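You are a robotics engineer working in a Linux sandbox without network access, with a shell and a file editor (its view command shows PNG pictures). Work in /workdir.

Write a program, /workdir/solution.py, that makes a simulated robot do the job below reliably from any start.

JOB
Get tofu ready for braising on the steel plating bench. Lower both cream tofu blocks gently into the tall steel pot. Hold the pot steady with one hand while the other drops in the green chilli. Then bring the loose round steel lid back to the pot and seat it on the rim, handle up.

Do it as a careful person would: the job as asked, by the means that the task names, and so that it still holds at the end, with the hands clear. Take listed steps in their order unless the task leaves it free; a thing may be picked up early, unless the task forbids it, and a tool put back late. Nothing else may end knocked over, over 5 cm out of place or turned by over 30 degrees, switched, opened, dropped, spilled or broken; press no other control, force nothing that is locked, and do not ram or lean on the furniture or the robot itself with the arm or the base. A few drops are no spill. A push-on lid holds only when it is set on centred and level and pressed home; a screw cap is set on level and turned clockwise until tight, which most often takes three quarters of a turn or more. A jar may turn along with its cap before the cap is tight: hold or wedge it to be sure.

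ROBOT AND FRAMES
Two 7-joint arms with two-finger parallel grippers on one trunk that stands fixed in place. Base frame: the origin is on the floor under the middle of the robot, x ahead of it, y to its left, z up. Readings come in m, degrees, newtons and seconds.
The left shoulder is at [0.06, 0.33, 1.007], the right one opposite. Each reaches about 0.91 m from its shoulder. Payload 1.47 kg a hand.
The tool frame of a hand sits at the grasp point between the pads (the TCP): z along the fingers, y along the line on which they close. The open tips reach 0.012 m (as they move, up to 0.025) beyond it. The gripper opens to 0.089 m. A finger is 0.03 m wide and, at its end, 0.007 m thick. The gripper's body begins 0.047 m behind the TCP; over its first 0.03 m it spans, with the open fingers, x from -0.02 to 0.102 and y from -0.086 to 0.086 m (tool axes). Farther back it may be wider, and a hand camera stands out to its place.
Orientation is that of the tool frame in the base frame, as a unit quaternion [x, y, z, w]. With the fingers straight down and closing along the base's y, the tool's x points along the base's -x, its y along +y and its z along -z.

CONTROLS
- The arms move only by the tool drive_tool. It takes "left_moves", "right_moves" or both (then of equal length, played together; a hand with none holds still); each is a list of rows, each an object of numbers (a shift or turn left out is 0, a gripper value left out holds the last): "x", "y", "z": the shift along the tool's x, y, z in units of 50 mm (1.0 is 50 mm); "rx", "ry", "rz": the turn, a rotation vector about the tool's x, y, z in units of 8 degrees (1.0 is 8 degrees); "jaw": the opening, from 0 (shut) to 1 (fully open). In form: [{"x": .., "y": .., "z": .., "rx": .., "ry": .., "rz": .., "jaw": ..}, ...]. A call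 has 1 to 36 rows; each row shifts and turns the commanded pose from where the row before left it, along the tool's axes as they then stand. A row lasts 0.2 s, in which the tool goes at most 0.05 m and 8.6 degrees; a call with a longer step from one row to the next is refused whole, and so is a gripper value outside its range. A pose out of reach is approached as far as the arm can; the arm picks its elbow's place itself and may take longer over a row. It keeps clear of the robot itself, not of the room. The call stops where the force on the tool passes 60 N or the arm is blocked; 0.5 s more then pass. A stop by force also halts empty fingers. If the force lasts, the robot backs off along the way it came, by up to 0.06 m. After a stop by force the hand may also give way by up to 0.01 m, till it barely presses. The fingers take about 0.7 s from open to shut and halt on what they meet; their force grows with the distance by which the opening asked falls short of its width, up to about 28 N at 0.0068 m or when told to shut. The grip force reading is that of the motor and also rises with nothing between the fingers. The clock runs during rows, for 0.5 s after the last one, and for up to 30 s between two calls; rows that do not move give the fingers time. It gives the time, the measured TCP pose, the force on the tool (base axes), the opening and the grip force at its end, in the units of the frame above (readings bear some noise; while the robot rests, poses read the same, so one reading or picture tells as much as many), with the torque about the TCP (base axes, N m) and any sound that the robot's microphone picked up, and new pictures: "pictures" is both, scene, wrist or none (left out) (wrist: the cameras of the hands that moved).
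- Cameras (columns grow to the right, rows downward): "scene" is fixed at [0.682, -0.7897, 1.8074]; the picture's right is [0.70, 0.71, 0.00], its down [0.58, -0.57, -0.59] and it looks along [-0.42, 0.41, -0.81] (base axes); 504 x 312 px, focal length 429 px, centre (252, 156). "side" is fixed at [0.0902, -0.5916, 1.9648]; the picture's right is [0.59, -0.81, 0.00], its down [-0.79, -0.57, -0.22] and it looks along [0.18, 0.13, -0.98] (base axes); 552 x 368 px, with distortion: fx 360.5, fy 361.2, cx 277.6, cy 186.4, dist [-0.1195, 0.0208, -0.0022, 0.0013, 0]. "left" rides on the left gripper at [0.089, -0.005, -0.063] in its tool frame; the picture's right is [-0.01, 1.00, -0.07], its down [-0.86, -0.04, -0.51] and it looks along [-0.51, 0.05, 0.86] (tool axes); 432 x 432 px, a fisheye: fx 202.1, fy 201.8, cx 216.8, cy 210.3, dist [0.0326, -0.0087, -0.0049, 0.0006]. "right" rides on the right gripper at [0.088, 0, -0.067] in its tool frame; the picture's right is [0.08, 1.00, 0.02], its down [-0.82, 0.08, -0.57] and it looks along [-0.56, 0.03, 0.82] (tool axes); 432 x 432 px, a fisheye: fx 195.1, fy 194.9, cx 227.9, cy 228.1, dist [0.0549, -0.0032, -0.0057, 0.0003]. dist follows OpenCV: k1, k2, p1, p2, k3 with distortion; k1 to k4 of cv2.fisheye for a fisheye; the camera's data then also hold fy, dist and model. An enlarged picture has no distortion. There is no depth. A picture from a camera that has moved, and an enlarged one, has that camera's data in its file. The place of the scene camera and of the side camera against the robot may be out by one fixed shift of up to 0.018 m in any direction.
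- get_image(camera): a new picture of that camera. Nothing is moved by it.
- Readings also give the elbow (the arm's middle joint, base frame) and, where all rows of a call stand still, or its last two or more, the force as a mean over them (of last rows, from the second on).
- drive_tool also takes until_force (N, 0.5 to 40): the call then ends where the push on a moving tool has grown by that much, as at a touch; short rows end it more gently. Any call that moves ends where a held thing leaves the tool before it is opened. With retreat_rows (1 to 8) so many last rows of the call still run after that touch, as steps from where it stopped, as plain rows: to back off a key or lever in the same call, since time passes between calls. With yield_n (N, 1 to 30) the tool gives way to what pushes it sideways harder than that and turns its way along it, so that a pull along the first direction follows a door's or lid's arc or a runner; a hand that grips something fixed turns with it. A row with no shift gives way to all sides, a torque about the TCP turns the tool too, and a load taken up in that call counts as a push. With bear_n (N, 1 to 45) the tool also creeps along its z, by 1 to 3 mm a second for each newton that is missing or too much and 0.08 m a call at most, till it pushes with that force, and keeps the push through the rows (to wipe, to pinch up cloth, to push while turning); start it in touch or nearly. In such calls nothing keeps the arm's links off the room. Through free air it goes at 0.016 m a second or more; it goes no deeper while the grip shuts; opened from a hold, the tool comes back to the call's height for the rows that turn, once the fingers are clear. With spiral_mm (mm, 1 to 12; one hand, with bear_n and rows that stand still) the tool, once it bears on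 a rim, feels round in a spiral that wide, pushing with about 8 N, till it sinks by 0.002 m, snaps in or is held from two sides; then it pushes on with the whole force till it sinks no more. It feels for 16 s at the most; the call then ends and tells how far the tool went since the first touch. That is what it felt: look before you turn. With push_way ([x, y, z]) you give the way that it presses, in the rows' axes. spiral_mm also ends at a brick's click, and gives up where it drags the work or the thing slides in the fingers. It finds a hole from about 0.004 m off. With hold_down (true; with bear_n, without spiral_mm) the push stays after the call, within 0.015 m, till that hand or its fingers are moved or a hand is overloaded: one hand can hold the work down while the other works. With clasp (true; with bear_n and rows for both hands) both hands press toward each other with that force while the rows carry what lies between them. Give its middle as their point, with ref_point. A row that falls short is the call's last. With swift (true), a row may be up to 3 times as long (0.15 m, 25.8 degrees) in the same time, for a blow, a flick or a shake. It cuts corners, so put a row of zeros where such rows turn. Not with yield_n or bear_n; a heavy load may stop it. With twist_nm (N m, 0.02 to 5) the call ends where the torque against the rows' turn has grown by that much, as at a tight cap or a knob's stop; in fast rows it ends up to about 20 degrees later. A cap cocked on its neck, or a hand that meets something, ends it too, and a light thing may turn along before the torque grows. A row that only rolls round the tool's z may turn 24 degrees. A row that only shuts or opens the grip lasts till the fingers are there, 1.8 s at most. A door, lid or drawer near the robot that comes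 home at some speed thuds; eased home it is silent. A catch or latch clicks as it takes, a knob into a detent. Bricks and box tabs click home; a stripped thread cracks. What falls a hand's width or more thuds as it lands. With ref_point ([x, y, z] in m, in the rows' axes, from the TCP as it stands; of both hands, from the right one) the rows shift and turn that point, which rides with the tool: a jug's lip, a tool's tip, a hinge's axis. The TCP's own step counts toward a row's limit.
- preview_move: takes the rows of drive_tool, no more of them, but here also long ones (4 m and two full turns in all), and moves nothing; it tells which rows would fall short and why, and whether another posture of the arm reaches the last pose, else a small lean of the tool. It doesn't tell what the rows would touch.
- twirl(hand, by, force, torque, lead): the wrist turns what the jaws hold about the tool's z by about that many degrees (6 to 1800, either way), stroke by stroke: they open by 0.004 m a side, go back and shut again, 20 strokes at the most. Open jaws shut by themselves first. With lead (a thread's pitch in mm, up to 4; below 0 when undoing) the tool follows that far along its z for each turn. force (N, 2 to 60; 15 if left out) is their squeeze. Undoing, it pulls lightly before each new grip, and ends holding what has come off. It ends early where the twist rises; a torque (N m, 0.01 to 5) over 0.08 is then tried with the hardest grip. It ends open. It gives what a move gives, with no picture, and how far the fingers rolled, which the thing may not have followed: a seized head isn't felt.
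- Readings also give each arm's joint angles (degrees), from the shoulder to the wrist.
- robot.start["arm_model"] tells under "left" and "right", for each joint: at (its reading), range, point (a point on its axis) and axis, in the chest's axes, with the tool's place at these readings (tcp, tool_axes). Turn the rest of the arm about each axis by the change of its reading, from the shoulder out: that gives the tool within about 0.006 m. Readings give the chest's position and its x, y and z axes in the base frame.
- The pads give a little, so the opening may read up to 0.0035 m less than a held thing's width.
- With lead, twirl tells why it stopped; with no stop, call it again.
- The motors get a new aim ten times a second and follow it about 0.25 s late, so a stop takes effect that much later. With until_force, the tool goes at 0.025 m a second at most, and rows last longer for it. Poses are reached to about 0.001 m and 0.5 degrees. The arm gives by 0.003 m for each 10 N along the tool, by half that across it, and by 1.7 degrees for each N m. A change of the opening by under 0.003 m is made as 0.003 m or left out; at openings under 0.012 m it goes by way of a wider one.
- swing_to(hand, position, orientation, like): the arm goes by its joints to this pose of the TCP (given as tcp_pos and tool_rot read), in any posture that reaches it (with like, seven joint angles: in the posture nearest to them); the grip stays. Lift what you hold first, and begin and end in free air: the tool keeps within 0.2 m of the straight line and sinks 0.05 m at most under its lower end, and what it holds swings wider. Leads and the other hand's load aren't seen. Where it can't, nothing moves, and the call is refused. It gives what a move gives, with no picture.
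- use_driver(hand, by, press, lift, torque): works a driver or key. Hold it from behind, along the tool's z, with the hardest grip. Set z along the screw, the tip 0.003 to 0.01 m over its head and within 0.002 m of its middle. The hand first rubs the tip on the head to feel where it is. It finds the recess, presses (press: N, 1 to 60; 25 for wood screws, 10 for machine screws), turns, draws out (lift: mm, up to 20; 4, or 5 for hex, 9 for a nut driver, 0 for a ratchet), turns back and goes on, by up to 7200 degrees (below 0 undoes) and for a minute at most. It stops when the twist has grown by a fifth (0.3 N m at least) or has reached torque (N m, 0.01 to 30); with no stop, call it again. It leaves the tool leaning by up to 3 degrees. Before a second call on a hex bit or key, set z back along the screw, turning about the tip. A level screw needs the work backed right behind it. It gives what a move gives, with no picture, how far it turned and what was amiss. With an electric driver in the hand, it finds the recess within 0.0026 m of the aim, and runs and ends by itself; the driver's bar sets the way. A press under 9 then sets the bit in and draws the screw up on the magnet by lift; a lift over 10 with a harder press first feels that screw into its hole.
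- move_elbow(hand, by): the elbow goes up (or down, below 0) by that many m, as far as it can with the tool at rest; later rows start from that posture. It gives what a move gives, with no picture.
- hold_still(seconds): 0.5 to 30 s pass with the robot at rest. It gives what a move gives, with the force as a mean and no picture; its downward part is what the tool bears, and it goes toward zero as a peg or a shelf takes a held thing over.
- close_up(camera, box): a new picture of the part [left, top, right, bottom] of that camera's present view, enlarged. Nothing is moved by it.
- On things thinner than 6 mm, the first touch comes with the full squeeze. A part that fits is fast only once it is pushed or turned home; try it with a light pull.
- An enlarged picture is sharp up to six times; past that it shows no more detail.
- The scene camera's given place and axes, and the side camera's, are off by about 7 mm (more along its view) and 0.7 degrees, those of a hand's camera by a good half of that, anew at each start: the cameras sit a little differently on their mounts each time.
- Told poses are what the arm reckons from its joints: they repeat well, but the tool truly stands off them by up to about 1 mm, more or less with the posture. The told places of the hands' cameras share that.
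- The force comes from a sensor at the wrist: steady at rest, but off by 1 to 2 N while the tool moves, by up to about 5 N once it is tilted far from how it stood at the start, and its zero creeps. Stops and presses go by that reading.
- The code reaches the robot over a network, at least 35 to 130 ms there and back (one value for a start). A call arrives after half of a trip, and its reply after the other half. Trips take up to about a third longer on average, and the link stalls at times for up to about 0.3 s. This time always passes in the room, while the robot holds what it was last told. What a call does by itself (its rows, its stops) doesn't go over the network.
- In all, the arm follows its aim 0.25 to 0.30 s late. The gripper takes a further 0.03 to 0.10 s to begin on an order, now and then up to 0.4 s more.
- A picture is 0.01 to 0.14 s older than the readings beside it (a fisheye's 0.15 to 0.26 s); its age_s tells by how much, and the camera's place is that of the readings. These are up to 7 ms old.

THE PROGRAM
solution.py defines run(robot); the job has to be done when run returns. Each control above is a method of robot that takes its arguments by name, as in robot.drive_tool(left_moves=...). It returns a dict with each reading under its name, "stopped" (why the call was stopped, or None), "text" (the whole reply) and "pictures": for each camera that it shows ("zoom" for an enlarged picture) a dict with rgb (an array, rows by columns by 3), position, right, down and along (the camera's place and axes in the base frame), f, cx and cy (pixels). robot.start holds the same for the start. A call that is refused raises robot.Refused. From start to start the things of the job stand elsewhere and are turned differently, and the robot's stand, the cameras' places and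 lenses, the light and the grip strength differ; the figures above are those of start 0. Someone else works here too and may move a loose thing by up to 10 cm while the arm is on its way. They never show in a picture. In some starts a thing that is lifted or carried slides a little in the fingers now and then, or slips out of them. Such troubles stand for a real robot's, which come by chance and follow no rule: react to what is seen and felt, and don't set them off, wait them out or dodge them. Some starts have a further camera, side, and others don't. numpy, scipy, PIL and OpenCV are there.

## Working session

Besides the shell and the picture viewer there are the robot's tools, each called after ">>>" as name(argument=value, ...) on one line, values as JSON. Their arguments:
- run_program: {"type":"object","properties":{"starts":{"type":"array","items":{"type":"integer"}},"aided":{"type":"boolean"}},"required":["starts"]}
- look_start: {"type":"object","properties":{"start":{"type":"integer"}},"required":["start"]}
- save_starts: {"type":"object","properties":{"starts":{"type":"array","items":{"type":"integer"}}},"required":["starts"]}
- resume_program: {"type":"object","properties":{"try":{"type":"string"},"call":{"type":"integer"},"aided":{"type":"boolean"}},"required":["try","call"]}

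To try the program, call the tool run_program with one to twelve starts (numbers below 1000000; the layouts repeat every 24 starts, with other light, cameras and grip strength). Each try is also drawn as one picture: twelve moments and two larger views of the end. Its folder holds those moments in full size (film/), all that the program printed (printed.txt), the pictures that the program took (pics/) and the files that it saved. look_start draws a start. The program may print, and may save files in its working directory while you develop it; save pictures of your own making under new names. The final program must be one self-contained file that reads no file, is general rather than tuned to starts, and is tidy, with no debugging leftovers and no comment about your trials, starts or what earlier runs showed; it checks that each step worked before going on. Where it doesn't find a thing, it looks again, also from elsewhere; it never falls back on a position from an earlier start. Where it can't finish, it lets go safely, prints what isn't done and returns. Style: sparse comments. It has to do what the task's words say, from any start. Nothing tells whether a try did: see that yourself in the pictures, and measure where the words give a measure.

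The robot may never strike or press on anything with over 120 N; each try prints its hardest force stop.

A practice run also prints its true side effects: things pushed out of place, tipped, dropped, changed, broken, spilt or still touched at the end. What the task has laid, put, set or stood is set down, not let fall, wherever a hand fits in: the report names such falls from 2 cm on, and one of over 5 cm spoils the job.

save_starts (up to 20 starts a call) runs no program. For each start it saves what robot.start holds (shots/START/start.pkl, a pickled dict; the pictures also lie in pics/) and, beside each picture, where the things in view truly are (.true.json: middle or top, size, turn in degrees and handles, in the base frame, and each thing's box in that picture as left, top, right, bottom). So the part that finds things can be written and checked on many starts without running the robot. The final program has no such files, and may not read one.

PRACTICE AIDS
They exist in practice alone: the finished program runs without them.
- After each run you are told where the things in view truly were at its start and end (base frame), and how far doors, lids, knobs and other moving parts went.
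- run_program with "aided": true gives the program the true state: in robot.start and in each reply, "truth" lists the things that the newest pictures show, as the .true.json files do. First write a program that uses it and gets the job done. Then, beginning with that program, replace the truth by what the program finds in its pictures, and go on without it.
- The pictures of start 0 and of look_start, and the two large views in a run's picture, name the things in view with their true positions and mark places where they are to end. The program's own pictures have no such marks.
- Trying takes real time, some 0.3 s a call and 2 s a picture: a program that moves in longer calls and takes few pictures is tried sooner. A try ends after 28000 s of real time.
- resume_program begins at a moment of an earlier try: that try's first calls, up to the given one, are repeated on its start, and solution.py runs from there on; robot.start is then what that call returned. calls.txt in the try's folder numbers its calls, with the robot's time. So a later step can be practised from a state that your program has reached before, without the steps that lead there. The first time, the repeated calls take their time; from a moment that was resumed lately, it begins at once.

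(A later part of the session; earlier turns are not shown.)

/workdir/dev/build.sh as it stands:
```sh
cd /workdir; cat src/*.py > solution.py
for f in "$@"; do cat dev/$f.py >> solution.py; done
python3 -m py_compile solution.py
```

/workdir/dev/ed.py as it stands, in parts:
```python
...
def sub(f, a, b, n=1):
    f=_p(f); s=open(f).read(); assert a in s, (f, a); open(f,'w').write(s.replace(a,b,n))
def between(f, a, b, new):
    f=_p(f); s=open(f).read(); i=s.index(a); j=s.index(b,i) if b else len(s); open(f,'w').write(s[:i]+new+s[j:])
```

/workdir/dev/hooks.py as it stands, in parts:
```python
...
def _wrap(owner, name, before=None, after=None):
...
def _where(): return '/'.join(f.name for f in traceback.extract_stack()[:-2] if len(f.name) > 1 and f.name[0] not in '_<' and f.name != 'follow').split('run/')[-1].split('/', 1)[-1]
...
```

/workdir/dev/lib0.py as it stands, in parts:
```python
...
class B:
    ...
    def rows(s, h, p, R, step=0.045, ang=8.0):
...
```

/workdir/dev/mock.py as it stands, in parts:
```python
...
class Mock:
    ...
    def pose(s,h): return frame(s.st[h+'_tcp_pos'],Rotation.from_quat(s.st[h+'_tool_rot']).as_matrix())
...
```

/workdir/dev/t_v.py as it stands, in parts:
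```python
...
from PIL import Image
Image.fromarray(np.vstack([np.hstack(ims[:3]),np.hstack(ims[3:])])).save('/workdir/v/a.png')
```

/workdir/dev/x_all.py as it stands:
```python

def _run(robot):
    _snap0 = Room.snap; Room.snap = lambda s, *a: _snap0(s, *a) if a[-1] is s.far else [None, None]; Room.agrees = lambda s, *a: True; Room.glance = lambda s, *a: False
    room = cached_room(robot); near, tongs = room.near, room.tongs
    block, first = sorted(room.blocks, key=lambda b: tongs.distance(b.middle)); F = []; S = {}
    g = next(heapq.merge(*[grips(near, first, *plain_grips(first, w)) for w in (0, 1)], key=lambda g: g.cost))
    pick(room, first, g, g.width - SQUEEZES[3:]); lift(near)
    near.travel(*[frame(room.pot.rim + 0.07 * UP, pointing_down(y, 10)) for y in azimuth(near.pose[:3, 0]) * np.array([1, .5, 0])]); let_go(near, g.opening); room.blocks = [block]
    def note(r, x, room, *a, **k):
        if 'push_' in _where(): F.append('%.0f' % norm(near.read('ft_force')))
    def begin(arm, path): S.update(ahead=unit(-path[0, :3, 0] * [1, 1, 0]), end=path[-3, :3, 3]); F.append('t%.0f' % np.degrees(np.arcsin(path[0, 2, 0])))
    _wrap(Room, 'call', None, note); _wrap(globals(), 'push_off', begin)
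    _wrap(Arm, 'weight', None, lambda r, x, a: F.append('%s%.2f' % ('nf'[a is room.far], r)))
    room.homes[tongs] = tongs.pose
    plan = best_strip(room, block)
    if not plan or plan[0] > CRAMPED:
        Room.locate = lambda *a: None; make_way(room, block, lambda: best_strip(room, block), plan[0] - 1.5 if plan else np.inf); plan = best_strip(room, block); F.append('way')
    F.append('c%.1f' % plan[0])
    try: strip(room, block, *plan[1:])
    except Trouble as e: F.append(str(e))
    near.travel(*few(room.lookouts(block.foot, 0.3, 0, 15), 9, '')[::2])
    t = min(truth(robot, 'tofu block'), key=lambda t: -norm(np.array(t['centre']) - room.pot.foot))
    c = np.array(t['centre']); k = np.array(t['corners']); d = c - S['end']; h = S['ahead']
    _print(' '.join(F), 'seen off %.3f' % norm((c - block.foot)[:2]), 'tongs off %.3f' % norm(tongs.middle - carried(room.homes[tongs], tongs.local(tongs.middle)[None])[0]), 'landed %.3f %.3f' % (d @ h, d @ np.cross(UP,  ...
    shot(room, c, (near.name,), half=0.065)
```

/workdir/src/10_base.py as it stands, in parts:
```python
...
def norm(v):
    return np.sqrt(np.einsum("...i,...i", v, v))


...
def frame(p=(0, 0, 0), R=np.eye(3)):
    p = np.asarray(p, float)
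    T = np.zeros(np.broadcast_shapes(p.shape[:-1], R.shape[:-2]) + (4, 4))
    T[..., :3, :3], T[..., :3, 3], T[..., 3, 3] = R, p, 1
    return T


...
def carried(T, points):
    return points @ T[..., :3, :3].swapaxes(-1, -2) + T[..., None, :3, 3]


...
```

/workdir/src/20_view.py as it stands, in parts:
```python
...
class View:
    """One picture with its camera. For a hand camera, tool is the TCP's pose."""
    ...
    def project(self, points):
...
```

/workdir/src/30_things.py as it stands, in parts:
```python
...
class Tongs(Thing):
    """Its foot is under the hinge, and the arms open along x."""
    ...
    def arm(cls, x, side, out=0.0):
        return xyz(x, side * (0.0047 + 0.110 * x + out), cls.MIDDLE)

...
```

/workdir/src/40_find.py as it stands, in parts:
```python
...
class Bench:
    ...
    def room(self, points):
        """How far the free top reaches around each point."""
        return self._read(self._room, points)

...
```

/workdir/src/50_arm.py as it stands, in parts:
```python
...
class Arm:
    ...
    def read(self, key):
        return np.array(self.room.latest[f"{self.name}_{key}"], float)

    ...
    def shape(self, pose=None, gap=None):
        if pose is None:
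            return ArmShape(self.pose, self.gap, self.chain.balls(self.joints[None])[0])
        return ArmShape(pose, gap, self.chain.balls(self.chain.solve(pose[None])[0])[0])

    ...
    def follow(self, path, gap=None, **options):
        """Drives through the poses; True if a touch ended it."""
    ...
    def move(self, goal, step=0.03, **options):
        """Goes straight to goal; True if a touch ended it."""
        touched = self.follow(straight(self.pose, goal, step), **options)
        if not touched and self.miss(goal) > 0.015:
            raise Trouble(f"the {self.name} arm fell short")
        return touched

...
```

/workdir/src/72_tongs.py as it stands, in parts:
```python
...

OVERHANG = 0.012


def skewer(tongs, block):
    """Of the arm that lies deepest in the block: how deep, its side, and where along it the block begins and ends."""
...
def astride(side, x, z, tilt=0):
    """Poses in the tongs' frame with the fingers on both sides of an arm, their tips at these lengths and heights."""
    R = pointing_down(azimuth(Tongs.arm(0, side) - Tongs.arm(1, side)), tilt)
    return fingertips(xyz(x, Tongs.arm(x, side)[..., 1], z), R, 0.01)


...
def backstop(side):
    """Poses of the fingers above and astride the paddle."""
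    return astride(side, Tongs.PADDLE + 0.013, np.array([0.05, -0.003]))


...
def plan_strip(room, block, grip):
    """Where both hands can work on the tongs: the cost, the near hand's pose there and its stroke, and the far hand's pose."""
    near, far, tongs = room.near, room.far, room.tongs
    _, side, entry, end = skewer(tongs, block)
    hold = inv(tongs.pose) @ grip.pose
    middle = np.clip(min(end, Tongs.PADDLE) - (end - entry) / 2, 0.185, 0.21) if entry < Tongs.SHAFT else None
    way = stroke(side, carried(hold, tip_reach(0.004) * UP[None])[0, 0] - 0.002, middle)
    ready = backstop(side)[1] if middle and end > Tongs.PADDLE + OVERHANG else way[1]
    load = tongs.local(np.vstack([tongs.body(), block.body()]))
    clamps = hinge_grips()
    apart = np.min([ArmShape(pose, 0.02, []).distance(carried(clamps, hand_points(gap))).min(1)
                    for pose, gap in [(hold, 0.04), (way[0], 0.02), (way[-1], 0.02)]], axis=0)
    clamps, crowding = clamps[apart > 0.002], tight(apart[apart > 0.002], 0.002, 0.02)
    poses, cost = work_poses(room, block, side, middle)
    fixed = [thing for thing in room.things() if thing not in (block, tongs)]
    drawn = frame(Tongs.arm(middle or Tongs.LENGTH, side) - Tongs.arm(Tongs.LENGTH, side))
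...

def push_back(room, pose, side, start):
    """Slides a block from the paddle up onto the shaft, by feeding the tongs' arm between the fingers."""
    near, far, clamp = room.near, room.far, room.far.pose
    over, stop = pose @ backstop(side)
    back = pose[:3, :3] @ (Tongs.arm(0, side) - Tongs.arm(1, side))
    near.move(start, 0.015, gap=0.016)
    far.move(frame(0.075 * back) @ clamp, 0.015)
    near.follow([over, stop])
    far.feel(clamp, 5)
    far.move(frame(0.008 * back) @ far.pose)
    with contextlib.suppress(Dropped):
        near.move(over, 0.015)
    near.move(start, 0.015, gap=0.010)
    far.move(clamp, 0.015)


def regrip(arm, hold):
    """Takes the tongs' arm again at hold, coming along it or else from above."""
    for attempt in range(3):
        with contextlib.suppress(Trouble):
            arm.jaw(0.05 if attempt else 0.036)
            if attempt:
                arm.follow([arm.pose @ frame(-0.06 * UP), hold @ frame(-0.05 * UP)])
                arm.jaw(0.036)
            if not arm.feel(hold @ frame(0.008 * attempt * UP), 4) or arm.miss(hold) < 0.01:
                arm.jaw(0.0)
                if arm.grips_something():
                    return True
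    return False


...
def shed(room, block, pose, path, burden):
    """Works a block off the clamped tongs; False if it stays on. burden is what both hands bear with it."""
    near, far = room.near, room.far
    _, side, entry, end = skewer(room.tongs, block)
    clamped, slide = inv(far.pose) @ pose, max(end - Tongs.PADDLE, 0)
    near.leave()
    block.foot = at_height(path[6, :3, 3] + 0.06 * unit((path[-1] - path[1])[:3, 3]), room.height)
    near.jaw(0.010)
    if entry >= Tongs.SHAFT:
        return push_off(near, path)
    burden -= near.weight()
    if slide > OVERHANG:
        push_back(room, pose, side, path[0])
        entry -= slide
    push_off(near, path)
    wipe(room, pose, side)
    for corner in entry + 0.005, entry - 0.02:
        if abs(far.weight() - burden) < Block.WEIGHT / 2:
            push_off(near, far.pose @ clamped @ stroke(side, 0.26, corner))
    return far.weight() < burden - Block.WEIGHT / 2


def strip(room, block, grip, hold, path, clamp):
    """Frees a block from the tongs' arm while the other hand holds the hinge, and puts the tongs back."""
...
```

View /workdir/runs/128_start291/film.png

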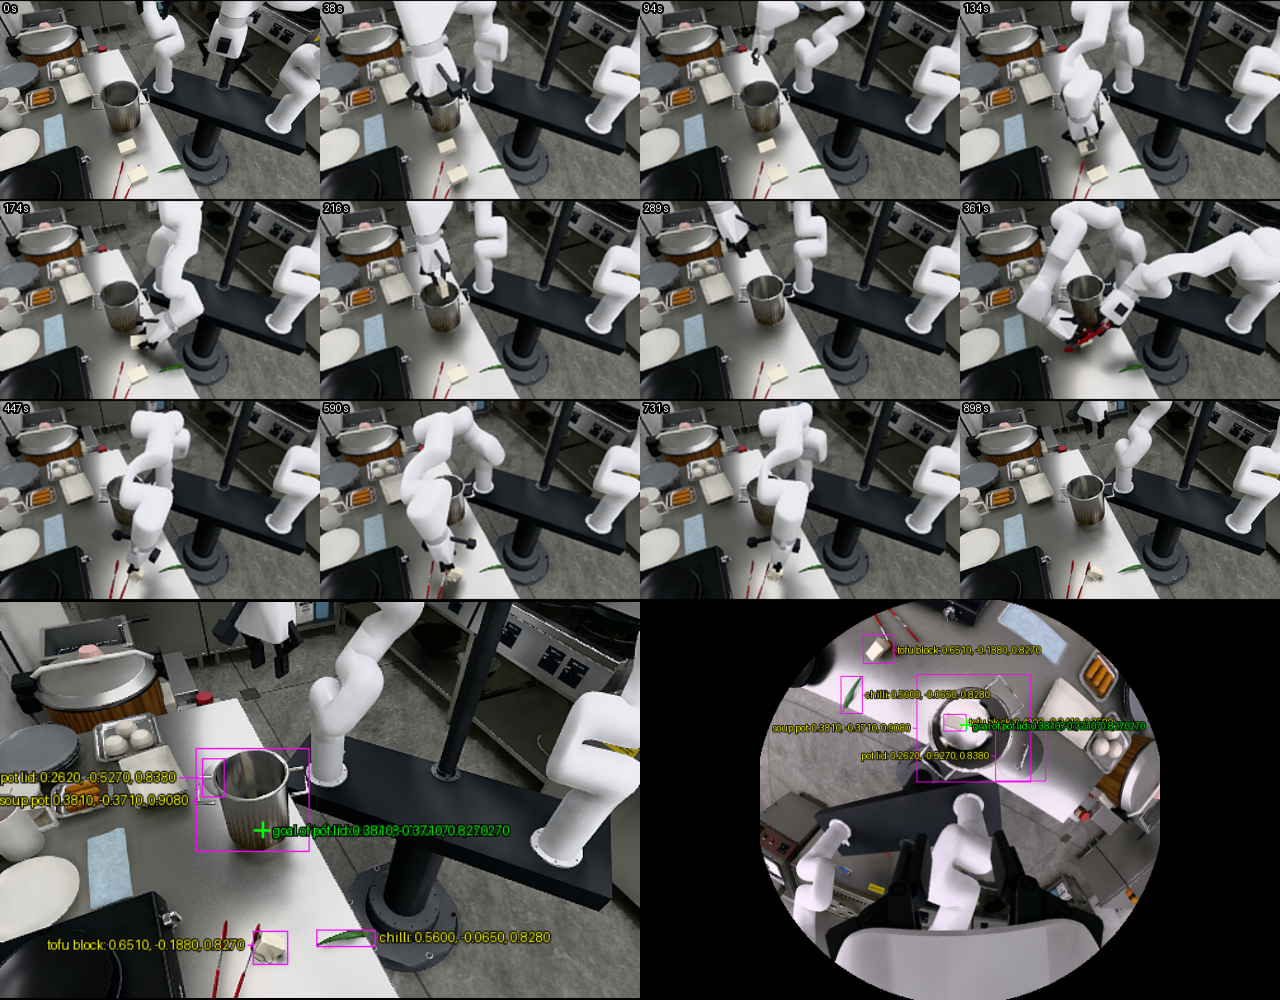

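```bash
cd /workdir; cat dev/world.py; for r in 128_start288 128_start289 128_start286 120_start276 118_start257 115_start210 115_start215 128_start292 128_start293 120_start277 120_start283 120_start272; do echo $r $(grep "skewer \[ 0.0[01]" runs/$r/log.txt | tail -1); done
```

```text
import pickle, os
START = int(os.getcwd().split('start')[-1])
def cached_room(robot):
    w = pickle.load(open(f'/workdir/cache/world{START % 24}.pkl', 'rb')); room = Room(robot)
    room.pot, room.lid, room.chilli, room.tongs = Pot(**w['pot']), Lid(**w['lid']), Chilli(**w['chilli']), Tongs(**w['tongs'])
    room.blocks = [Block(**b) for b in w['blocks'][:2]]; room.bench = Bench.__new__(Bench); vars(room.bench).update(w['bench'])
    room.height = room.bench.height = next((t['centre'][2] - 0.09 for t in robot.start['truth'] if t['name'] == 'soup pot'), room.bench.height)
    for t in room.things()[1:]: t.foot = at_height(t.foot, room.height)
    room.near, room.far = sorted((room.near, room.far), key=lambda a: norm(a.chain.shoulder - room.pot.foot))
    room.far.park(); any(room.near.swing(p) for p in room.lookouts(room.blocks[0].foot, 0.46, 0, 15))
    return room
128_start288 skewer [ 0.0074 -1. 0.258 0.272 ]
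128_start289 skewer [ 0.015 -1. 0.168 0.234]
128_start286 skewer [ 0.015 -1. 0.17 0.226]
120_start276 skewer [ 0.014 -1. 0.168 0.214]
118_start257 skewer [ 0.0147 -1. 0.182 0.236 ]
115_start210 skewer [ 0.0043 -1. 0.178 0.228 ]
115_start215 skewer [ 0.0035 -1. 0.15 0.2 ]
128_start292 skewer [ 0.015 -1. 0.218 0.272]
128_start293
120_start277 skewer [ 0.015 -1. 0.218 0.272]
120_start283 skewer [ 0.0105 -1. 0.232 0.268 ]
120_start272
```

```bash
cd /workdir; cp -r src bak/src128
cd dev; cat > e_.py <<'E'
from ed import *
sub('72_tongs','OVERHANG = 0.012\n\n\n','')
sub('72_tongs','astride(side, Tongs.PADDLE + 0.013, np','astride(side, Tongs.SHAFT + 0.002, np')
sub('72_tongs','np.clip(min(end, Tongs.PADDLE) - (end - entry) / 2, 0.185, 0.21) if','0.178 if')
sub('72_tongs','if middle and end > Tongs.PADDLE + OVERHANG else','if middle else')
between('72_tongs','def push_back(','def regrip(','''def push_back(room, pose, side, start):
    """Slides a block from the paddle up onto the shaft, by feeding the tongs' arm between the fingers."""
    near, far, clamp = room.near, room.far, room.far.pose
    over, stop = pose @ backstop(side)
    back = pose[:3, :3] @ (Tongs.arm(0, side) - Tongs.arm(1, side))
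    near.move(start, 0.015, gap=0.016)
    far.move(frame(0.08 * back) @ clamp, 0.015)
    near.follow([over, stop])
    far.move(clamp, 0.02)
    probe(room, 'fed')
    far.move(frame(0.008 * back) @ far.pose)
    with contextlib.suppress(Dropped):
        near.move(over, 0.015)
    near.move(start, 0.015, gap=0.010)
    far.move(clamp, 0.015)


''')
sub('72_tongs','''    clamped, slide = inv(far.pose) @ pose, max(end - Tongs.PADDLE, 0)''','''    clamped, slide = inv(far.pose) @ pose, end - Tongs.SHAFT''')
sub('72_tongs','if slide > OVERHANG:','if slide > 0:')
E
python3 e_.py; cat ed.py; cat > x_p.py <<'E'

PS = {}
def probe(room, name):
    if not PS: return
    near, far = room.near, room.far; Pz = far.pose @ PS['clamped']; fn, ff = (Pz[:3, :3].T @ (a.read('ft_force') - PS[a.name]) for a in (near, far)); g = near.gap
    r = room.robot.get_image(camera=near.name); v = View(r['pictures'][near.name])
    ts = [t for t in r['truth'] if t['name'] == 'tofu block' and norm(np.array(t['centre']) - room.pot.foot) > 0.09]
    c = np.array(ts[0]['centre']) if ts else near.pose[:3, 3]
    PS['F'].append('| %s %s n%.0f f%.0f' % (name, ','.join('%.0f' % x for x in 1000 * carried(inv(Pz), c[None])[0]) if ts else '?', norm(fn), norm(ff)))
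    p = np.clip(v.project(c), 60, 432 - 60).astype(int)
    P.append(cv2.resize(v.rgb[p[1] - 60:p[1] + 60, p[0] - 60:p[0] + 60].astype(np.uint8), (230, 230), interpolation=cv2.INTER_CUBIC))
_run0 = _run
def _run(robot):
    def begin(room, block, pose, *a):
        PS.update({a.name: a.read('ft_force') for a in (room.near, room.far)}, clamped=inv(room.far.pose) @ pose); probe(room, 'start')
    PS0.append(lambda F: (PS.update(F=F), _wrap(globals(), 'shed', begin), _wrap(globals(), 'push_back', None, lambda r, x, room, *a: probe(room, 'back')),
        _wrap(globals(), 'push_off', None, lambda r, x, arm, *a: probe(arm.room, 'off')), _wrap(globals(), 'wipe', None, lambda r, x, room, *a: probe(room, 'wipe'))))
    _run0(robot)
E
python3 - <<'E'
s=open('x_all.py').read()
if 'PS0' not in s:
    s=s.replace("    room.homes[tongs] = tongs.pose\n","    room.homes[tongs] = tongs.pose\n    for f in PS0: f(F)\n").replace("def _run(robot):","PS0 = []\ndef _run(robot):").replace("if 'push_' in _where():","if _where().endswith('push_off'):")
    open('x_all.py','w').write(s)
E
cat hooks.py | head -60; grep -n "def push_back" -A3 ../src/72_tongs.py; grep -n "self.rgb" ../src/20_view.py | head -3
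```

```text
def _p(f): return f if '/' in f or f.endswith('.py') else f'/workdir/src/{f}.py'
def sub(f, a, b, n=1):
    f=_p(f); s=open(f).read(); assert a in s, (f, a); open(f,'w').write(s.replace(a,b,n))
def between(f, a, b, new):
    f=_p(f); s=open(f).read(); i=s.index(a); j=s.index(b,i) if b else len(s); open(f,'w').write(s[:i]+new+s[j:])

# ---- dev hooks
import pickle, sys, time, traceback
LOG = open("log.txt", "w", buffering=1)
REC = dict(follows=[], snaps=[])
def log(*a): LOG.write(' '.join(map(str, a)) + '\n')
np.set_printoptions(precision=4, suppress=True, linewidth=200)
def _wrap(owner, name, before=None, after=None):
    f = owner[name] if isinstance(owner, dict) else getattr(owner, name)
    def g(*a, **k):
        x = before(*a, **k) if before else None
        r = f(*a, **k)
        if after: after(r, x, *a, **k)
        return r
    if isinstance(owner, dict): owner[name] = g
    else: setattr(owner, name, g)
def _where(): return '/'.join(f.name for f in traceback.extract_stack()[:-2] if len(f.name) > 1 and f.name[0] not in '_<' and f.name != 'follow').split('run/')[-1].split('/', 1)[-1]
N = [0]
def _call(r, x, room, control, **k):
    N[0] += 1; REC['room'] = room
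    h = k.get('hand') or ('left' if 'left_moves' in k else 'right' if 'right_moves' in k else None)
    if 'truth' in r and control == 'get_image':
        log('   truth', [(t['name'].split()[-1], t['centre'], t.get('top_z') or t.get('yaw')) for t in r['truth'] if t['name'] in ('tofu block', 'soup pot', 'tongs', 'chilli', 'pot lid')])
    for line in r.get('text', '').splitlines():
        if 'sound' in line.lower() or 'heard' in line.lower(): log('   SOUND', line[:100])
    if h:
        log('%d %.0fs %s %s%s F%s g%.1f/%.1f q%s %s' % (N[0], r['clock'], _where(), h[0], [round(v, 4) for v in r[h + '_tcp_pos']], r[h + '_ft_force'], 1000 * r[h + '_finger_gap'], r[h + '_finger_force'],
            [int(v) for v in r[h + '_joint angles']], (r['stopped'] or '').split('): ')[-1].split(';')[0].replace('the force on the tool changed by as much as was asked', 'TOUCH')))
_wrap(Room, 'call', None, _call)
_wrap(Arm, 'follow', lambda s, *a, **k: s.read('joint angles'), lambda r, q, s, path, *a, **k: r or REC['follows'].append((s.name, q, np.array(path), s.read('joint angles'))))
def _snap(r, x, room, *a):
    log('   snap', len(REC['snaps']), _where())
    REC['snaps'].append(dict(where=_where(), tool=room.near.pose, gap=room.near.gap, load=room.near.load, mount=room.mount, height=room.height, truth=room.latest.get('truth'),
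        things=[(type(t).__name__, dict(vars(t))) for t in room.things() + list(room.near.held) if isinstance(t, Thing)],
        pics=[dict(rgb=v.rgb, model=v.model, dist=v.dist, f=v.f[0], fy=v.f[1], cx=v.c[0] + .5, cy=v.c[1] + .5, position=v.told[0], right=v.told[1][:, 0], down=v.told[1][:, 1], along=v.told[1][:, 2]) for v in r]))
_wrap(Room, 'snap', None, _snap)
def _s(t, s): return '%s y%.0f%s =%.2f' % (t.foot, t.yaw, ' h%.0f' % (1000 * t.size[2]) if isinstance(t, Block) else '', s)
_wrap(globals(), 'find', None, lambda r, x, t, *a, **k: 'rise' in k or log('   find', t.NAME, ' | '.join(_s(*p) for p in r[:3])))
_wrap(globals(), 'fit', None, lambda r, x, t, *a, **k: _where().split('/')[-1] in ('find', 'pot_guesses', 'glance') or log('   fit', t.NAME, _s(*r), 'd', (1000 * (r[0].foot - t.foot)).round(1), 's%.3f' % r[0].scale))
_wrap(globals(), 'calibrate', None, lambda r, *a: log('   mount', (r * [1000, 1000, 1000, 57, 57, 57]).round(2)))
_wrap(globals(), 'skewer', None, lambda r, *a: log('   skewer', np.array(r)))
_wrap(Arm, 'route', None, lambda r, *a, **k: r is None and log('   NOROUTE'))
_wrap(Arm, 'weight', None, lambda r, x, a: log('   weight', a.name, round(r, 2)))
_print = print
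SAID = []
def print(x):
    log('!!!', x); SAID.append(x)
    if len(SAID) < 5 or not x.startswith('Trying'): _print(x.replace('Trying again, since the', '%d:' % N[0]))
_run = run
def run(robot):
    try:
        _run(robot)
    except BaseException:
        log(traceback.format_exc()[-900:]); print(traceback.format_exc().splitlines()[-1])
    finally:
        room = REC.pop('room', None); REC['start'] = {k: v for k, v in robot.start.items() if k != 'pictures'}
        if room and room.bench: REC['bench'] = {k: v.astype('f4') if isinstance(v, np.ndarray) else v for k, v in vars(room.bench).items()}
        pickle.dump(REC, open('rec.pkl', 'wb')); log('cpu', time.process_time())
171:def push_back(room, pose, side, start):
172-    """Slides a block from the paddle up onto the shaft, by feeding the tongs' arm between the fingers."""
173-    near, far, clamp = room.near, room.far, room.far.pose
174-    over, stop = pose @ backstop(side)
14:        self.rgb = np.ascontiguousarray(picture["rgb"])
24:        self.tone = np.sqrt(cv2.GaussianBlur(self.rgb.astype(np.float32), (0, 0), 0.6) / 255 + 0.01)
118:        h, w = self.rgb.shape[:2]
```

```bash
cd /workdir; bash dev/build.sh hooks world x_var x_all x_p
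```

```text
(no output)
```

>>> run_program(starts=[265,288,291,257], aided=true)

```text
start 265: the program ran to its end; ended at 131 s after 68 calls; force stops 0; side effects: none; picture: runs/129_start265/film.png
truly, at the start (base frame, m): tofu block middle [0.534, -0.345, 0.827]; soup pot middle [0.403, -0.518, 0.902], turned 144.0 degrees; tofu block middle [0.629, -0.252, 0.827]; chilli middle [0.536, -0.165, 0.822], turned -124.0 degrees; pot lid middle [0.159, -0.637, 0.832], turned 115.0 degrees
truly, at the end (base frame, m): tofu block middle [0.417, -0.506, 0.843]; soup pot middle [0.403, -0.518, 0.902], turned 144.0 degrees; tofu block middle [0.488, -0.273, 0.837]; chilli middle [0.536, -0.165, 0.822], turned -124.0 degrees; pot lid middle [0.159, -0.637, 0.832], turned 115.0 degrees; induction plate heat dial middle [0.652, -0.466, 0.849], turned to 210.0 degrees (shut 210.0, open 0.0); tongs middle [0.706, -0.293, 0.827], turned -172.0 degrees; rice bowl middle [0.364, -0.346, 0.624], turned 55.0 degrees
truly, parts that move: induction plate heat dial turns from 210 (shut) to 0 (open) degrees: 210 at the start, 210 to 210 on the way, 210 at the end
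c4.5 n1.90 f-0.30 | start 202,-35,13 n0 f0 n-0.30 | fed 150,-29,13 n4 f4 | back 180,-33,12 n4 f4 t36 20 0 | off 132,-12,-72 n4 f3 | wipe 219,-22,-71 n5 f3 f0.80 f1.10 f1.00 seen off 0.053 tongs off 0.001 landed -0.085 0.000 sides [44. 82. 45. 71.] top 0.049

start 288: the program ran to its end; ended at 132 s after 72 calls; force stops 0; side effects: none; picture: runs/129_start288/film.png
truly, at the start (base frame, m): tofu block middle [0.524, -0.366, 0.834]; soup pot middle [0.385, -0.459, 0.909], turned 83.0 degrees; tofu block middle [0.623, -0.277, 0.834]; chilli middle [0.562, -0.183, 0.829], turned -128.0 degrees; pot lid middle [0.065, -0.669, 0.839], turned -112.0 degrees
truly, at the end (base frame, m): tofu block middle [0.396, -0.449, 0.849]; soup pot middle [0.385, -0.459, 0.909], turned 83.0 degrees; tofu block middle [0.53, -0.262, 0.834]; chilli middle [0.571, -0.169, 0.825], turned -120.0 degrees; pot lid middle [0.065, -0.669, 0.839], turned -112.0 degrees; tongs middle [0.715, -0.33, 0.834], turned -169.0 degrees; induction plate heat dial middle [0.636, -0.492, 0.855], turned to 210.0 degrees (shut 210.0, open 0.0); rice bowl middle [0.351, -0.371, 0.63], turned -14.0 degrees; side plate middle [0.772, 0.0, 0.854], turned 111.0 degrees; side plate middle [0.772, 0.0, 0.843], turned -107.0 degrees
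truly, parts that move: induction plate heat dial turns from 210 (shut) to 0 (open) degrees: 210 at the start, 210 to 210 on the way, 210 at the end
c5.9 n3.10 f-0.10 | start 217,-53,8 n0 f0 n0.90 | fed 167,-49,8 n1 f2 | back 173,-48,6 n2 f2 t36 3 2 1 | off 144,-45,-18 n3 f3 | wipe 168,-35,-19 n2 f3 f2.50 t36 1 | off 257,2,-57 n2 f2 f1.50 f1.60 seen off 0.006 tongs off 0.001 landed 0.028 0.029 sides [47. 67. 49. 68.] top 0.032

start 291: the program ran to its end; ended at 126 s after 69 calls; force stops 0; side effects: none; picture: runs/129_start291/film.png
truly, at the start (base frame, m): tofu block middle [0.557, -0.275, 0.833]; soup pot middle [0.424, -0.371, 0.908], turned 125.0 degrees; tofu block middle [0.644, -0.175, 0.833]; chilli middle [0.56, -0.065, 0.828], turned 129.0 degrees; pot lid middle [0.262, -0.527, 0.838], turned 159.0 degrees
truly, at the end (base frame, m): tofu block middle [0.441, -0.353, 0.849]; soup pot middle [0.424, -0.371, 0.908], turned 125.0 degrees; tofu block middle [0.677, -0.157, 0.844]; chilli middle [0.56, -0.065, 0.828], turned 129.0 degrees; pot lid middle [0.262, -0.527, 0.838], turned 159.0 degrees; tongs middle [0.751, -0.208, 0.835], turned -168.0 degrees; induction plate heat dial middle [0.685, -0.386, 0.855], turned to 210.0 degrees (shut 210.0, open 0.0); side plate middle [0.736, 0.074, 0.853], turned 115.0 degrees; side plate middle [0.736, 0.073, 0.842], turned -103.0 degrees; side plate middle [0.738, 0.073, 0.832], turned 110.0 degrees; sizzle board middle [0.949, -0.012, 0.926], turned 159.0 degrees; sizzle board middle [0.948, -0.012, 0.902], turned 159.0 degrees; sizzle board middle [0.948, -0.013, 0.878], turned 158.0 degrees; induction plate middle [0.87, -0.441, 0.851], turned -131.0 degrees; sizzle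 plate middle [0.885, -0.455, 0.901], turned 139.0 degrees; sizzle board middle [0.947, -0.013, 0.854], turned 159.0 degrees
truly, parts that move: induction plate heat dial turns from 210 (shut) to 0 (open) degrees: 210 at the start, 210 to 210 on the way, 210 at the end
c5.4 n-0.20 f-0.20 | start 235,-40,16 n0 f0 n-2.30 | fed 157,-26,6 n4 f3 | back 163,-29,5 n3 f1 t36 3 | off 144,-34,-15 n2 f2 | wipe 207,-35,-16 n3 f2 f2.20 t36 2 | off 207,-35,-16 n3 f2 f2.10 t36 | off 217,-29,-13 n46 f48 f23.50 seen off 0.037 tongs off 0.001 landed 0.090 0.149 sides [73. 32. 68. 44.] top 0.058

start 257: the program ran to its end; ended at 121 s after 64 calls; force stops 1, the hardest at 63 N; side effects: none; picture: runs/129_start257/film.png
truly, at the start (base frame, m): tofu block middle [0.521, -0.342, 0.841]; soup pot middle [0.424, -0.532, 0.916], turned 113.0 degrees; tofu block middle [0.615, -0.251, 0.841]; chilli middle [0.301, -0.364, 0.836], turned 3.0 degrees; pot lid middle [0.115, -0.644, 0.846], turned 74.0 degrees; induction plate heat dial middle [0.638, -0.464, 0.862], turned to 210.0 degrees (shut 210.0, open 0.0)
truly, at the end (base frame, m): tofu block middle [0.399, -0.523, 0.847]; soup pot middle [0.424, -0.532, 0.916], turned 113.0 degrees; tofu block middle [0.695, -0.203, 0.844]; chilli middle [0.301, -0.364, 0.836], turned 3.0 degrees; pot lid middle [0.115, -0.644, 0.846], turned 74.0 degrees; tongs middle [0.705, -0.264, 0.842], turned -144.0 degrees; induction plate heat dial middle [0.638, -0.464, 0.862], turned to 210.0 degrees (shut 210.0, open 0.0); side plate middle [0.749, 0.008, 0.861], turned 120.0 degrees; side plate middle [0.749, 0.007, 0.85], turned -98.0 degrees; side plate middle [0.75, 0.007, 0.839], turned 115.0 degrees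; sizzle board middle [0.936, -0.117, 0.934], turned 154.0 degrees; sizzle board middle [0.935, -0.116, 0.91], turned 153.0 degrees; sizzle board middle [0.935, -0.117, 0.886], turned 153.0 degrees; induction plate middle [0.817, -0.537, 0.858], turned -136.0 degrees; sizzle plate middle [0.831, -0.551, 0.909], turned 134.0 degrees; sizzle board middle [0.935, -0.117, 0.862], turned 154.0 degrees
truly, parts that move: induction plate heat dial turns from 210 (shut) to 0 (open) degrees: 210 at the start, 210 to 210 on the way, 210 at the end
c3.0 n2.30 f-0.10 | start 212,-48,12 n0 f0 n-0.00 | fed 165,-44,5 n0 f1 | back 169,-43,4 n1 f1 t36 5 3 4 4 4 2 | off 147,-45,-18 n1 f2 | wipe 170,-36,-19 n1 f2 f1.70 f1.70 f1.80 seen off 0.095 tongs off 0.001 landed -0.046 0.223 sides [68. 52. 77. 55.] top 0.039
```

```bash
cd /workdir; cat > dev/rows.py <<'E'
import cv2, numpy as np, glob, sys
a=[]
for d in sys.argv[1:]:
  for f in sorted(glob.glob(f'/workdir/runs/{d}*/strip.png')):
    im=cv2.imread(f); cv2.putText(im,f.split('start')[1][:3],(3,20),0,.7,(255,0,0),2); a.append(im)
w=max(x.shape[1] for x in a); im=np.vstack([np.pad(x,((0,0),(0,w-x.shape[1]),(0,0))) for x in a])
s=min(1,1300/w); cv2.imwrite('/workdir/v/a.png',cv2.resize(im,None,fx=s,fy=s,interpolation=cv2.INTER_AREA))
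E
python3 dev/rows.py 129
```

```text
(no output)
```

View /workdir/v/a.png

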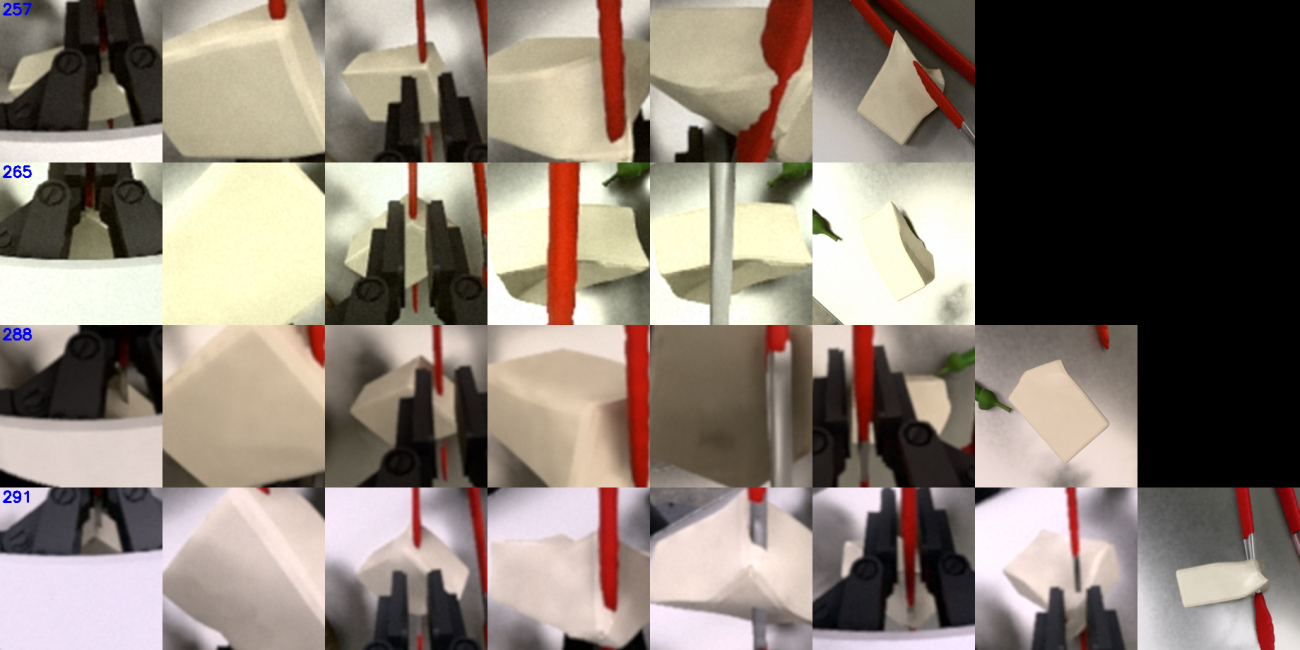

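```bash
cd /workdir
cd dev; cat > e_.py <<'E'
from ed import *
sub('72_tongs','astride(side, Tongs.SHAFT + 0.002, np','astride(side, Tongs.SHAFT + 0.015, np')
sub('72_tongs','middle = 0.178 if','middle = min(end, Tongs.SHAFT) - (end - entry) / 2 - 0.006 if')
sub('72_tongs','0.08 * back','0.07 * back')
sub('x_p.py',"r = room.robot.get_image(camera=near.name); v = View(r['pictures'][near.name])","r = room.robot.get_image(camera=near.name); v = View(r['pictures'][near.name]); PS['n'] = name")
sub('x_p.py',"""    p = np.clip(v.project(c), 60, 432 - 60).astype(int)
    P.append(cv2.resize(v.rgb[p[1] - 60:p[1] + 60, p[0] - 60:p[0] + 60]""","""    h = int(min(200, 200 * 0.06 / norm(c - v.position))); p = np.clip(v.project(c), h, 432 - h).astype(int)
    P.append(cv2.resize(v.rgb[p[1] - h:p[1] + h, p[0] - h:p[0] + h]""")
sub('x_p.py',"; probe(room, 'start')","; PS['F'].append('%.3f-%.3f' % skewer(room.tongs, block)[2:])")
sub('x_p.py',"'| %s %s n%.0f f%.0f' %","'| %s %s' %")
sub('x_p.py',", norm(fn), norm(ff)))","))")
sub('x_all.py',"if _where().endswith('push_off'):","if _where().endswith(('push_off', 'wipe/move', 'wipe')):")
E
python3 e_.py; cd ..; bash dev/build.sh hooks world x_var x_all x_p
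```

```text
(no output)
```

>>> run_program(starts=[265,288,291,257], aided=true)

```text
start 265: the program ran to its end; ended at 140 s after 72 calls; force stops 0; side effects: none; picture: runs/130_start265/film.png
truly, at the start (base frame, m): tofu block middle [0.534, -0.345, 0.827]; soup pot middle [0.403, -0.518, 0.902], turned 144.0 degrees; tofu block middle [0.629, -0.252, 0.827]; chilli middle [0.536, -0.165, 0.822], turned -124.0 degrees; pot lid middle [0.159, -0.637, 0.832], turned 115.0 degrees
truly, at the end (base frame, m): tofu block middle [0.418, -0.505, 0.843]; soup pot middle [0.403, -0.518, 0.902], turned 144.0 degrees; tofu block middle [0.475, -0.392, 0.828]; chilli middle [0.536, -0.165, 0.822], turned -124.0 degrees; pot lid middle [0.159, -0.637, 0.832], turned 115.0 degrees; induction plate heat dial middle [0.652, -0.466, 0.849], turned to 210.0 degrees (shut 210.0, open 0.0); tongs middle [0.683, -0.294, 0.827], turned -173.0 degrees; rice bowl middle [0.364, -0.346, 0.624], turned 55.0 degrees; rice bowl middle [0.364, -0.346, 0.61], turned -63.0 degrees; side plate middle [0.527, -0.258, 0.603], turned 27.0 degrees
truly, parts that move: induction plate heat dial turns from 210 (shut) to 0 (open) degrees: 210 at the start, 210 to 210 on the way, 210 at the end
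c5.5 n2.10 f-0.20 0.164-0.232 n-0.30 | fed 163,-31,11 | back 180,-33,10 t36 24 2 | off 194,-33,-21 7 | wipe 286,-73,-24 f-2.50 f-2.50 f-2.50 seen off 0.081 tongs off 0.001 landed 0.039 -0.043 sides [48. 72. 49. 68.] top 0.041

start 288: the program ran to its end; ended at 131 s after 67 calls; force stops 0; side effects: none; picture: runs/130_start288/film.png
truly, at the start (base frame, m): tofu block middle [0.524, -0.366, 0.834]; soup pot middle [0.385, -0.459, 0.909], turned 83.0 degrees; tofu block middle [0.623, -0.277, 0.834]; chilli middle [0.562, -0.183, 0.829], turned -128.0 degrees; pot lid middle [0.065, -0.669, 0.839], turned -112.0 degrees
truly, at the end (base frame, m): tofu block middle [0.395, -0.45, 0.849]; soup pot middle [0.385, -0.459, 0.909], turned 83.0 degrees; tofu block middle [0.48, -0.319, 0.834]; chilli middle [0.562, -0.183, 0.829], turned -128.0 degrees; pot lid middle [0.065, -0.669, 0.839], turned -112.0 degrees; induction plate heat dial middle [0.636, -0.492, 0.855], turned to 210.0 degrees (shut 210.0, open 0.0); tongs middle [0.717, -0.329, 0.834], turned -168.0 degrees; rice bowl middle [0.351, -0.371, 0.63], turned -14.0 degrees
truly, parts that move: induction plate heat dial turns from 210 (shut) to 0 (open) degrees: 210 at the start, 210 to 210 on the way, 210 at the end
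c6.0 n3.00 f0.10 0.194-0.230 n1.10 | fed 181,-50,10 | back 185,-50,7 t36 1 | off 180,-65,-50 1 | wipe 264,-73,-49 f1.40 f1.50 f1.50 seen off 0.005 tongs off 0.001 landed -0.028 -0.045 sides [68. 48. 68. 48.] top 0.030

start 291: the program ran to its end; ended at 115 s after 61 calls; force stops 0; side effects: none; picture: runs/130_start291/film.png
truly, at the start (base frame, m): tofu block middle [0.557, -0.275, 0.833]; soup pot middle [0.424, -0.371, 0.908], turned 125.0 degrees; tofu block middle [0.644, -0.175, 0.833]; chilli middle [0.56, -0.065, 0.828], turned 129.0 degrees; pot lid middle [0.262, -0.527, 0.838], turned 159.0 degrees
truly, at the end (base frame, m): tofu block middle [0.435, -0.358, 0.849]; soup pot middle [0.424, -0.371, 0.908], turned 125.0 degrees; tofu block middle [0.494, -0.216, 0.843]; chilli middle [0.56, -0.065, 0.828], turned 129.0 degrees; pot lid middle [0.262, -0.527, 0.838], turned 159.0 degrees; tongs middle [0.755, -0.21, 0.833], turned -168.0 degrees; induction plate heat dial middle [0.685, -0.386, 0.855], turned to 210.0 degrees (shut 210.0, open 0.0); side plate middle [0.736, 0.074, 0.853], turned 115.0 degrees; side plate middle [0.736, 0.073, 0.842], turned -103.0 degrees; side plate middle [0.738, 0.073, 0.832], turned 110.0 degrees; sizzle board middle [0.949, -0.012, 0.926], turned 159.0 degrees; sizzle board middle [0.948, -0.012, 0.902], turned 159.0 degrees; sizzle board middle [0.948, -0.013, 0.878], turned 158.0 degrees; induction plate middle [0.87, -0.441, 0.851], turned -131.0 degrees; sizzle plate middle [0.885, -0.455, 0.901], turned 139.0 degrees; sizzle board middle [0.947, -0.013, 0.854], turned 159.0 degrees
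truly, parts that move: induction plate heat dial turns from 210 (shut) to 0 (open) degrees: 210 at the start, 210 to 210 on the way, 210 at the end
c6.2 n-0.00 f-0.10 0.194-0.260 n-2.30 | fed 166,-31,6 | back 170,-31,5 t36 2 | off 197,-36,-10 48 | wipe 252,-30,-10 f4.70 f4.80 f4.80 seen off 0.155 tongs off 0.001 landed -0.021 -0.044 sides [35. 68. 33. 72.] top 0.057

start 257: the program ran to its end; ended at 51 s after 18 calls; force stops 0; side effects: tongs was pushed out of place; picture: runs/130_start257/film.png
truly, at the start (base frame, m): tofu block middle [0.521, -0.342, 0.841]; soup pot middle [0.424, -0.532, 0.916], turned 113.0 degrees; tofu block middle [0.615, -0.251, 0.841]; chilli middle [0.301, -0.364, 0.836], turned 3.0 degrees; pot lid middle [0.115, -0.644, 0.846], turned 74.0 degrees; induction plate heat dial middle [0.638, -0.464, 0.862], turned to 210.0 degrees (shut 210.0, open 0.0)
truly, at the end (base frame, m): tofu block middle [0.414, -0.511, 0.847]; soup pot middle [0.424, -0.532, 0.916], turned 113.0 degrees; tofu block middle [0.583, -0.319, 0.841]; chilli middle [0.301, -0.364, 0.836], turned 3.0 degrees; pot lid middle [0.115, -0.644, 0.846], turned 74.0 degrees; induction plate heat dial middle [0.638, -0.464, 0.862], turned to 210.0 degrees (shut 210.0, open 0.0); tongs middle [0.668, -0.265, 0.841], turned -109.0 degrees; bench cloth middle [0.563, -0.691, 0.827], its own corners [[0.665, -0.652, 0.826], [0.664, -0.653, 0.828], [0.517, -0.786, 0.828], [0.519, -0.788, 0.826]], 53% lying open; induction plate middle [0.817, -0.537, 0.858], turned -136.0 degrees; sizzle plate middle [0.831, -0.551, 0.909], turned 134.0 degrees
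truly, parts that move: induction plate heat dial turns from 210 (shut) to 0 (open) degrees: 210 at the start, 210 to 210 on the way, 210 at the end
KeyError: 'end'
```

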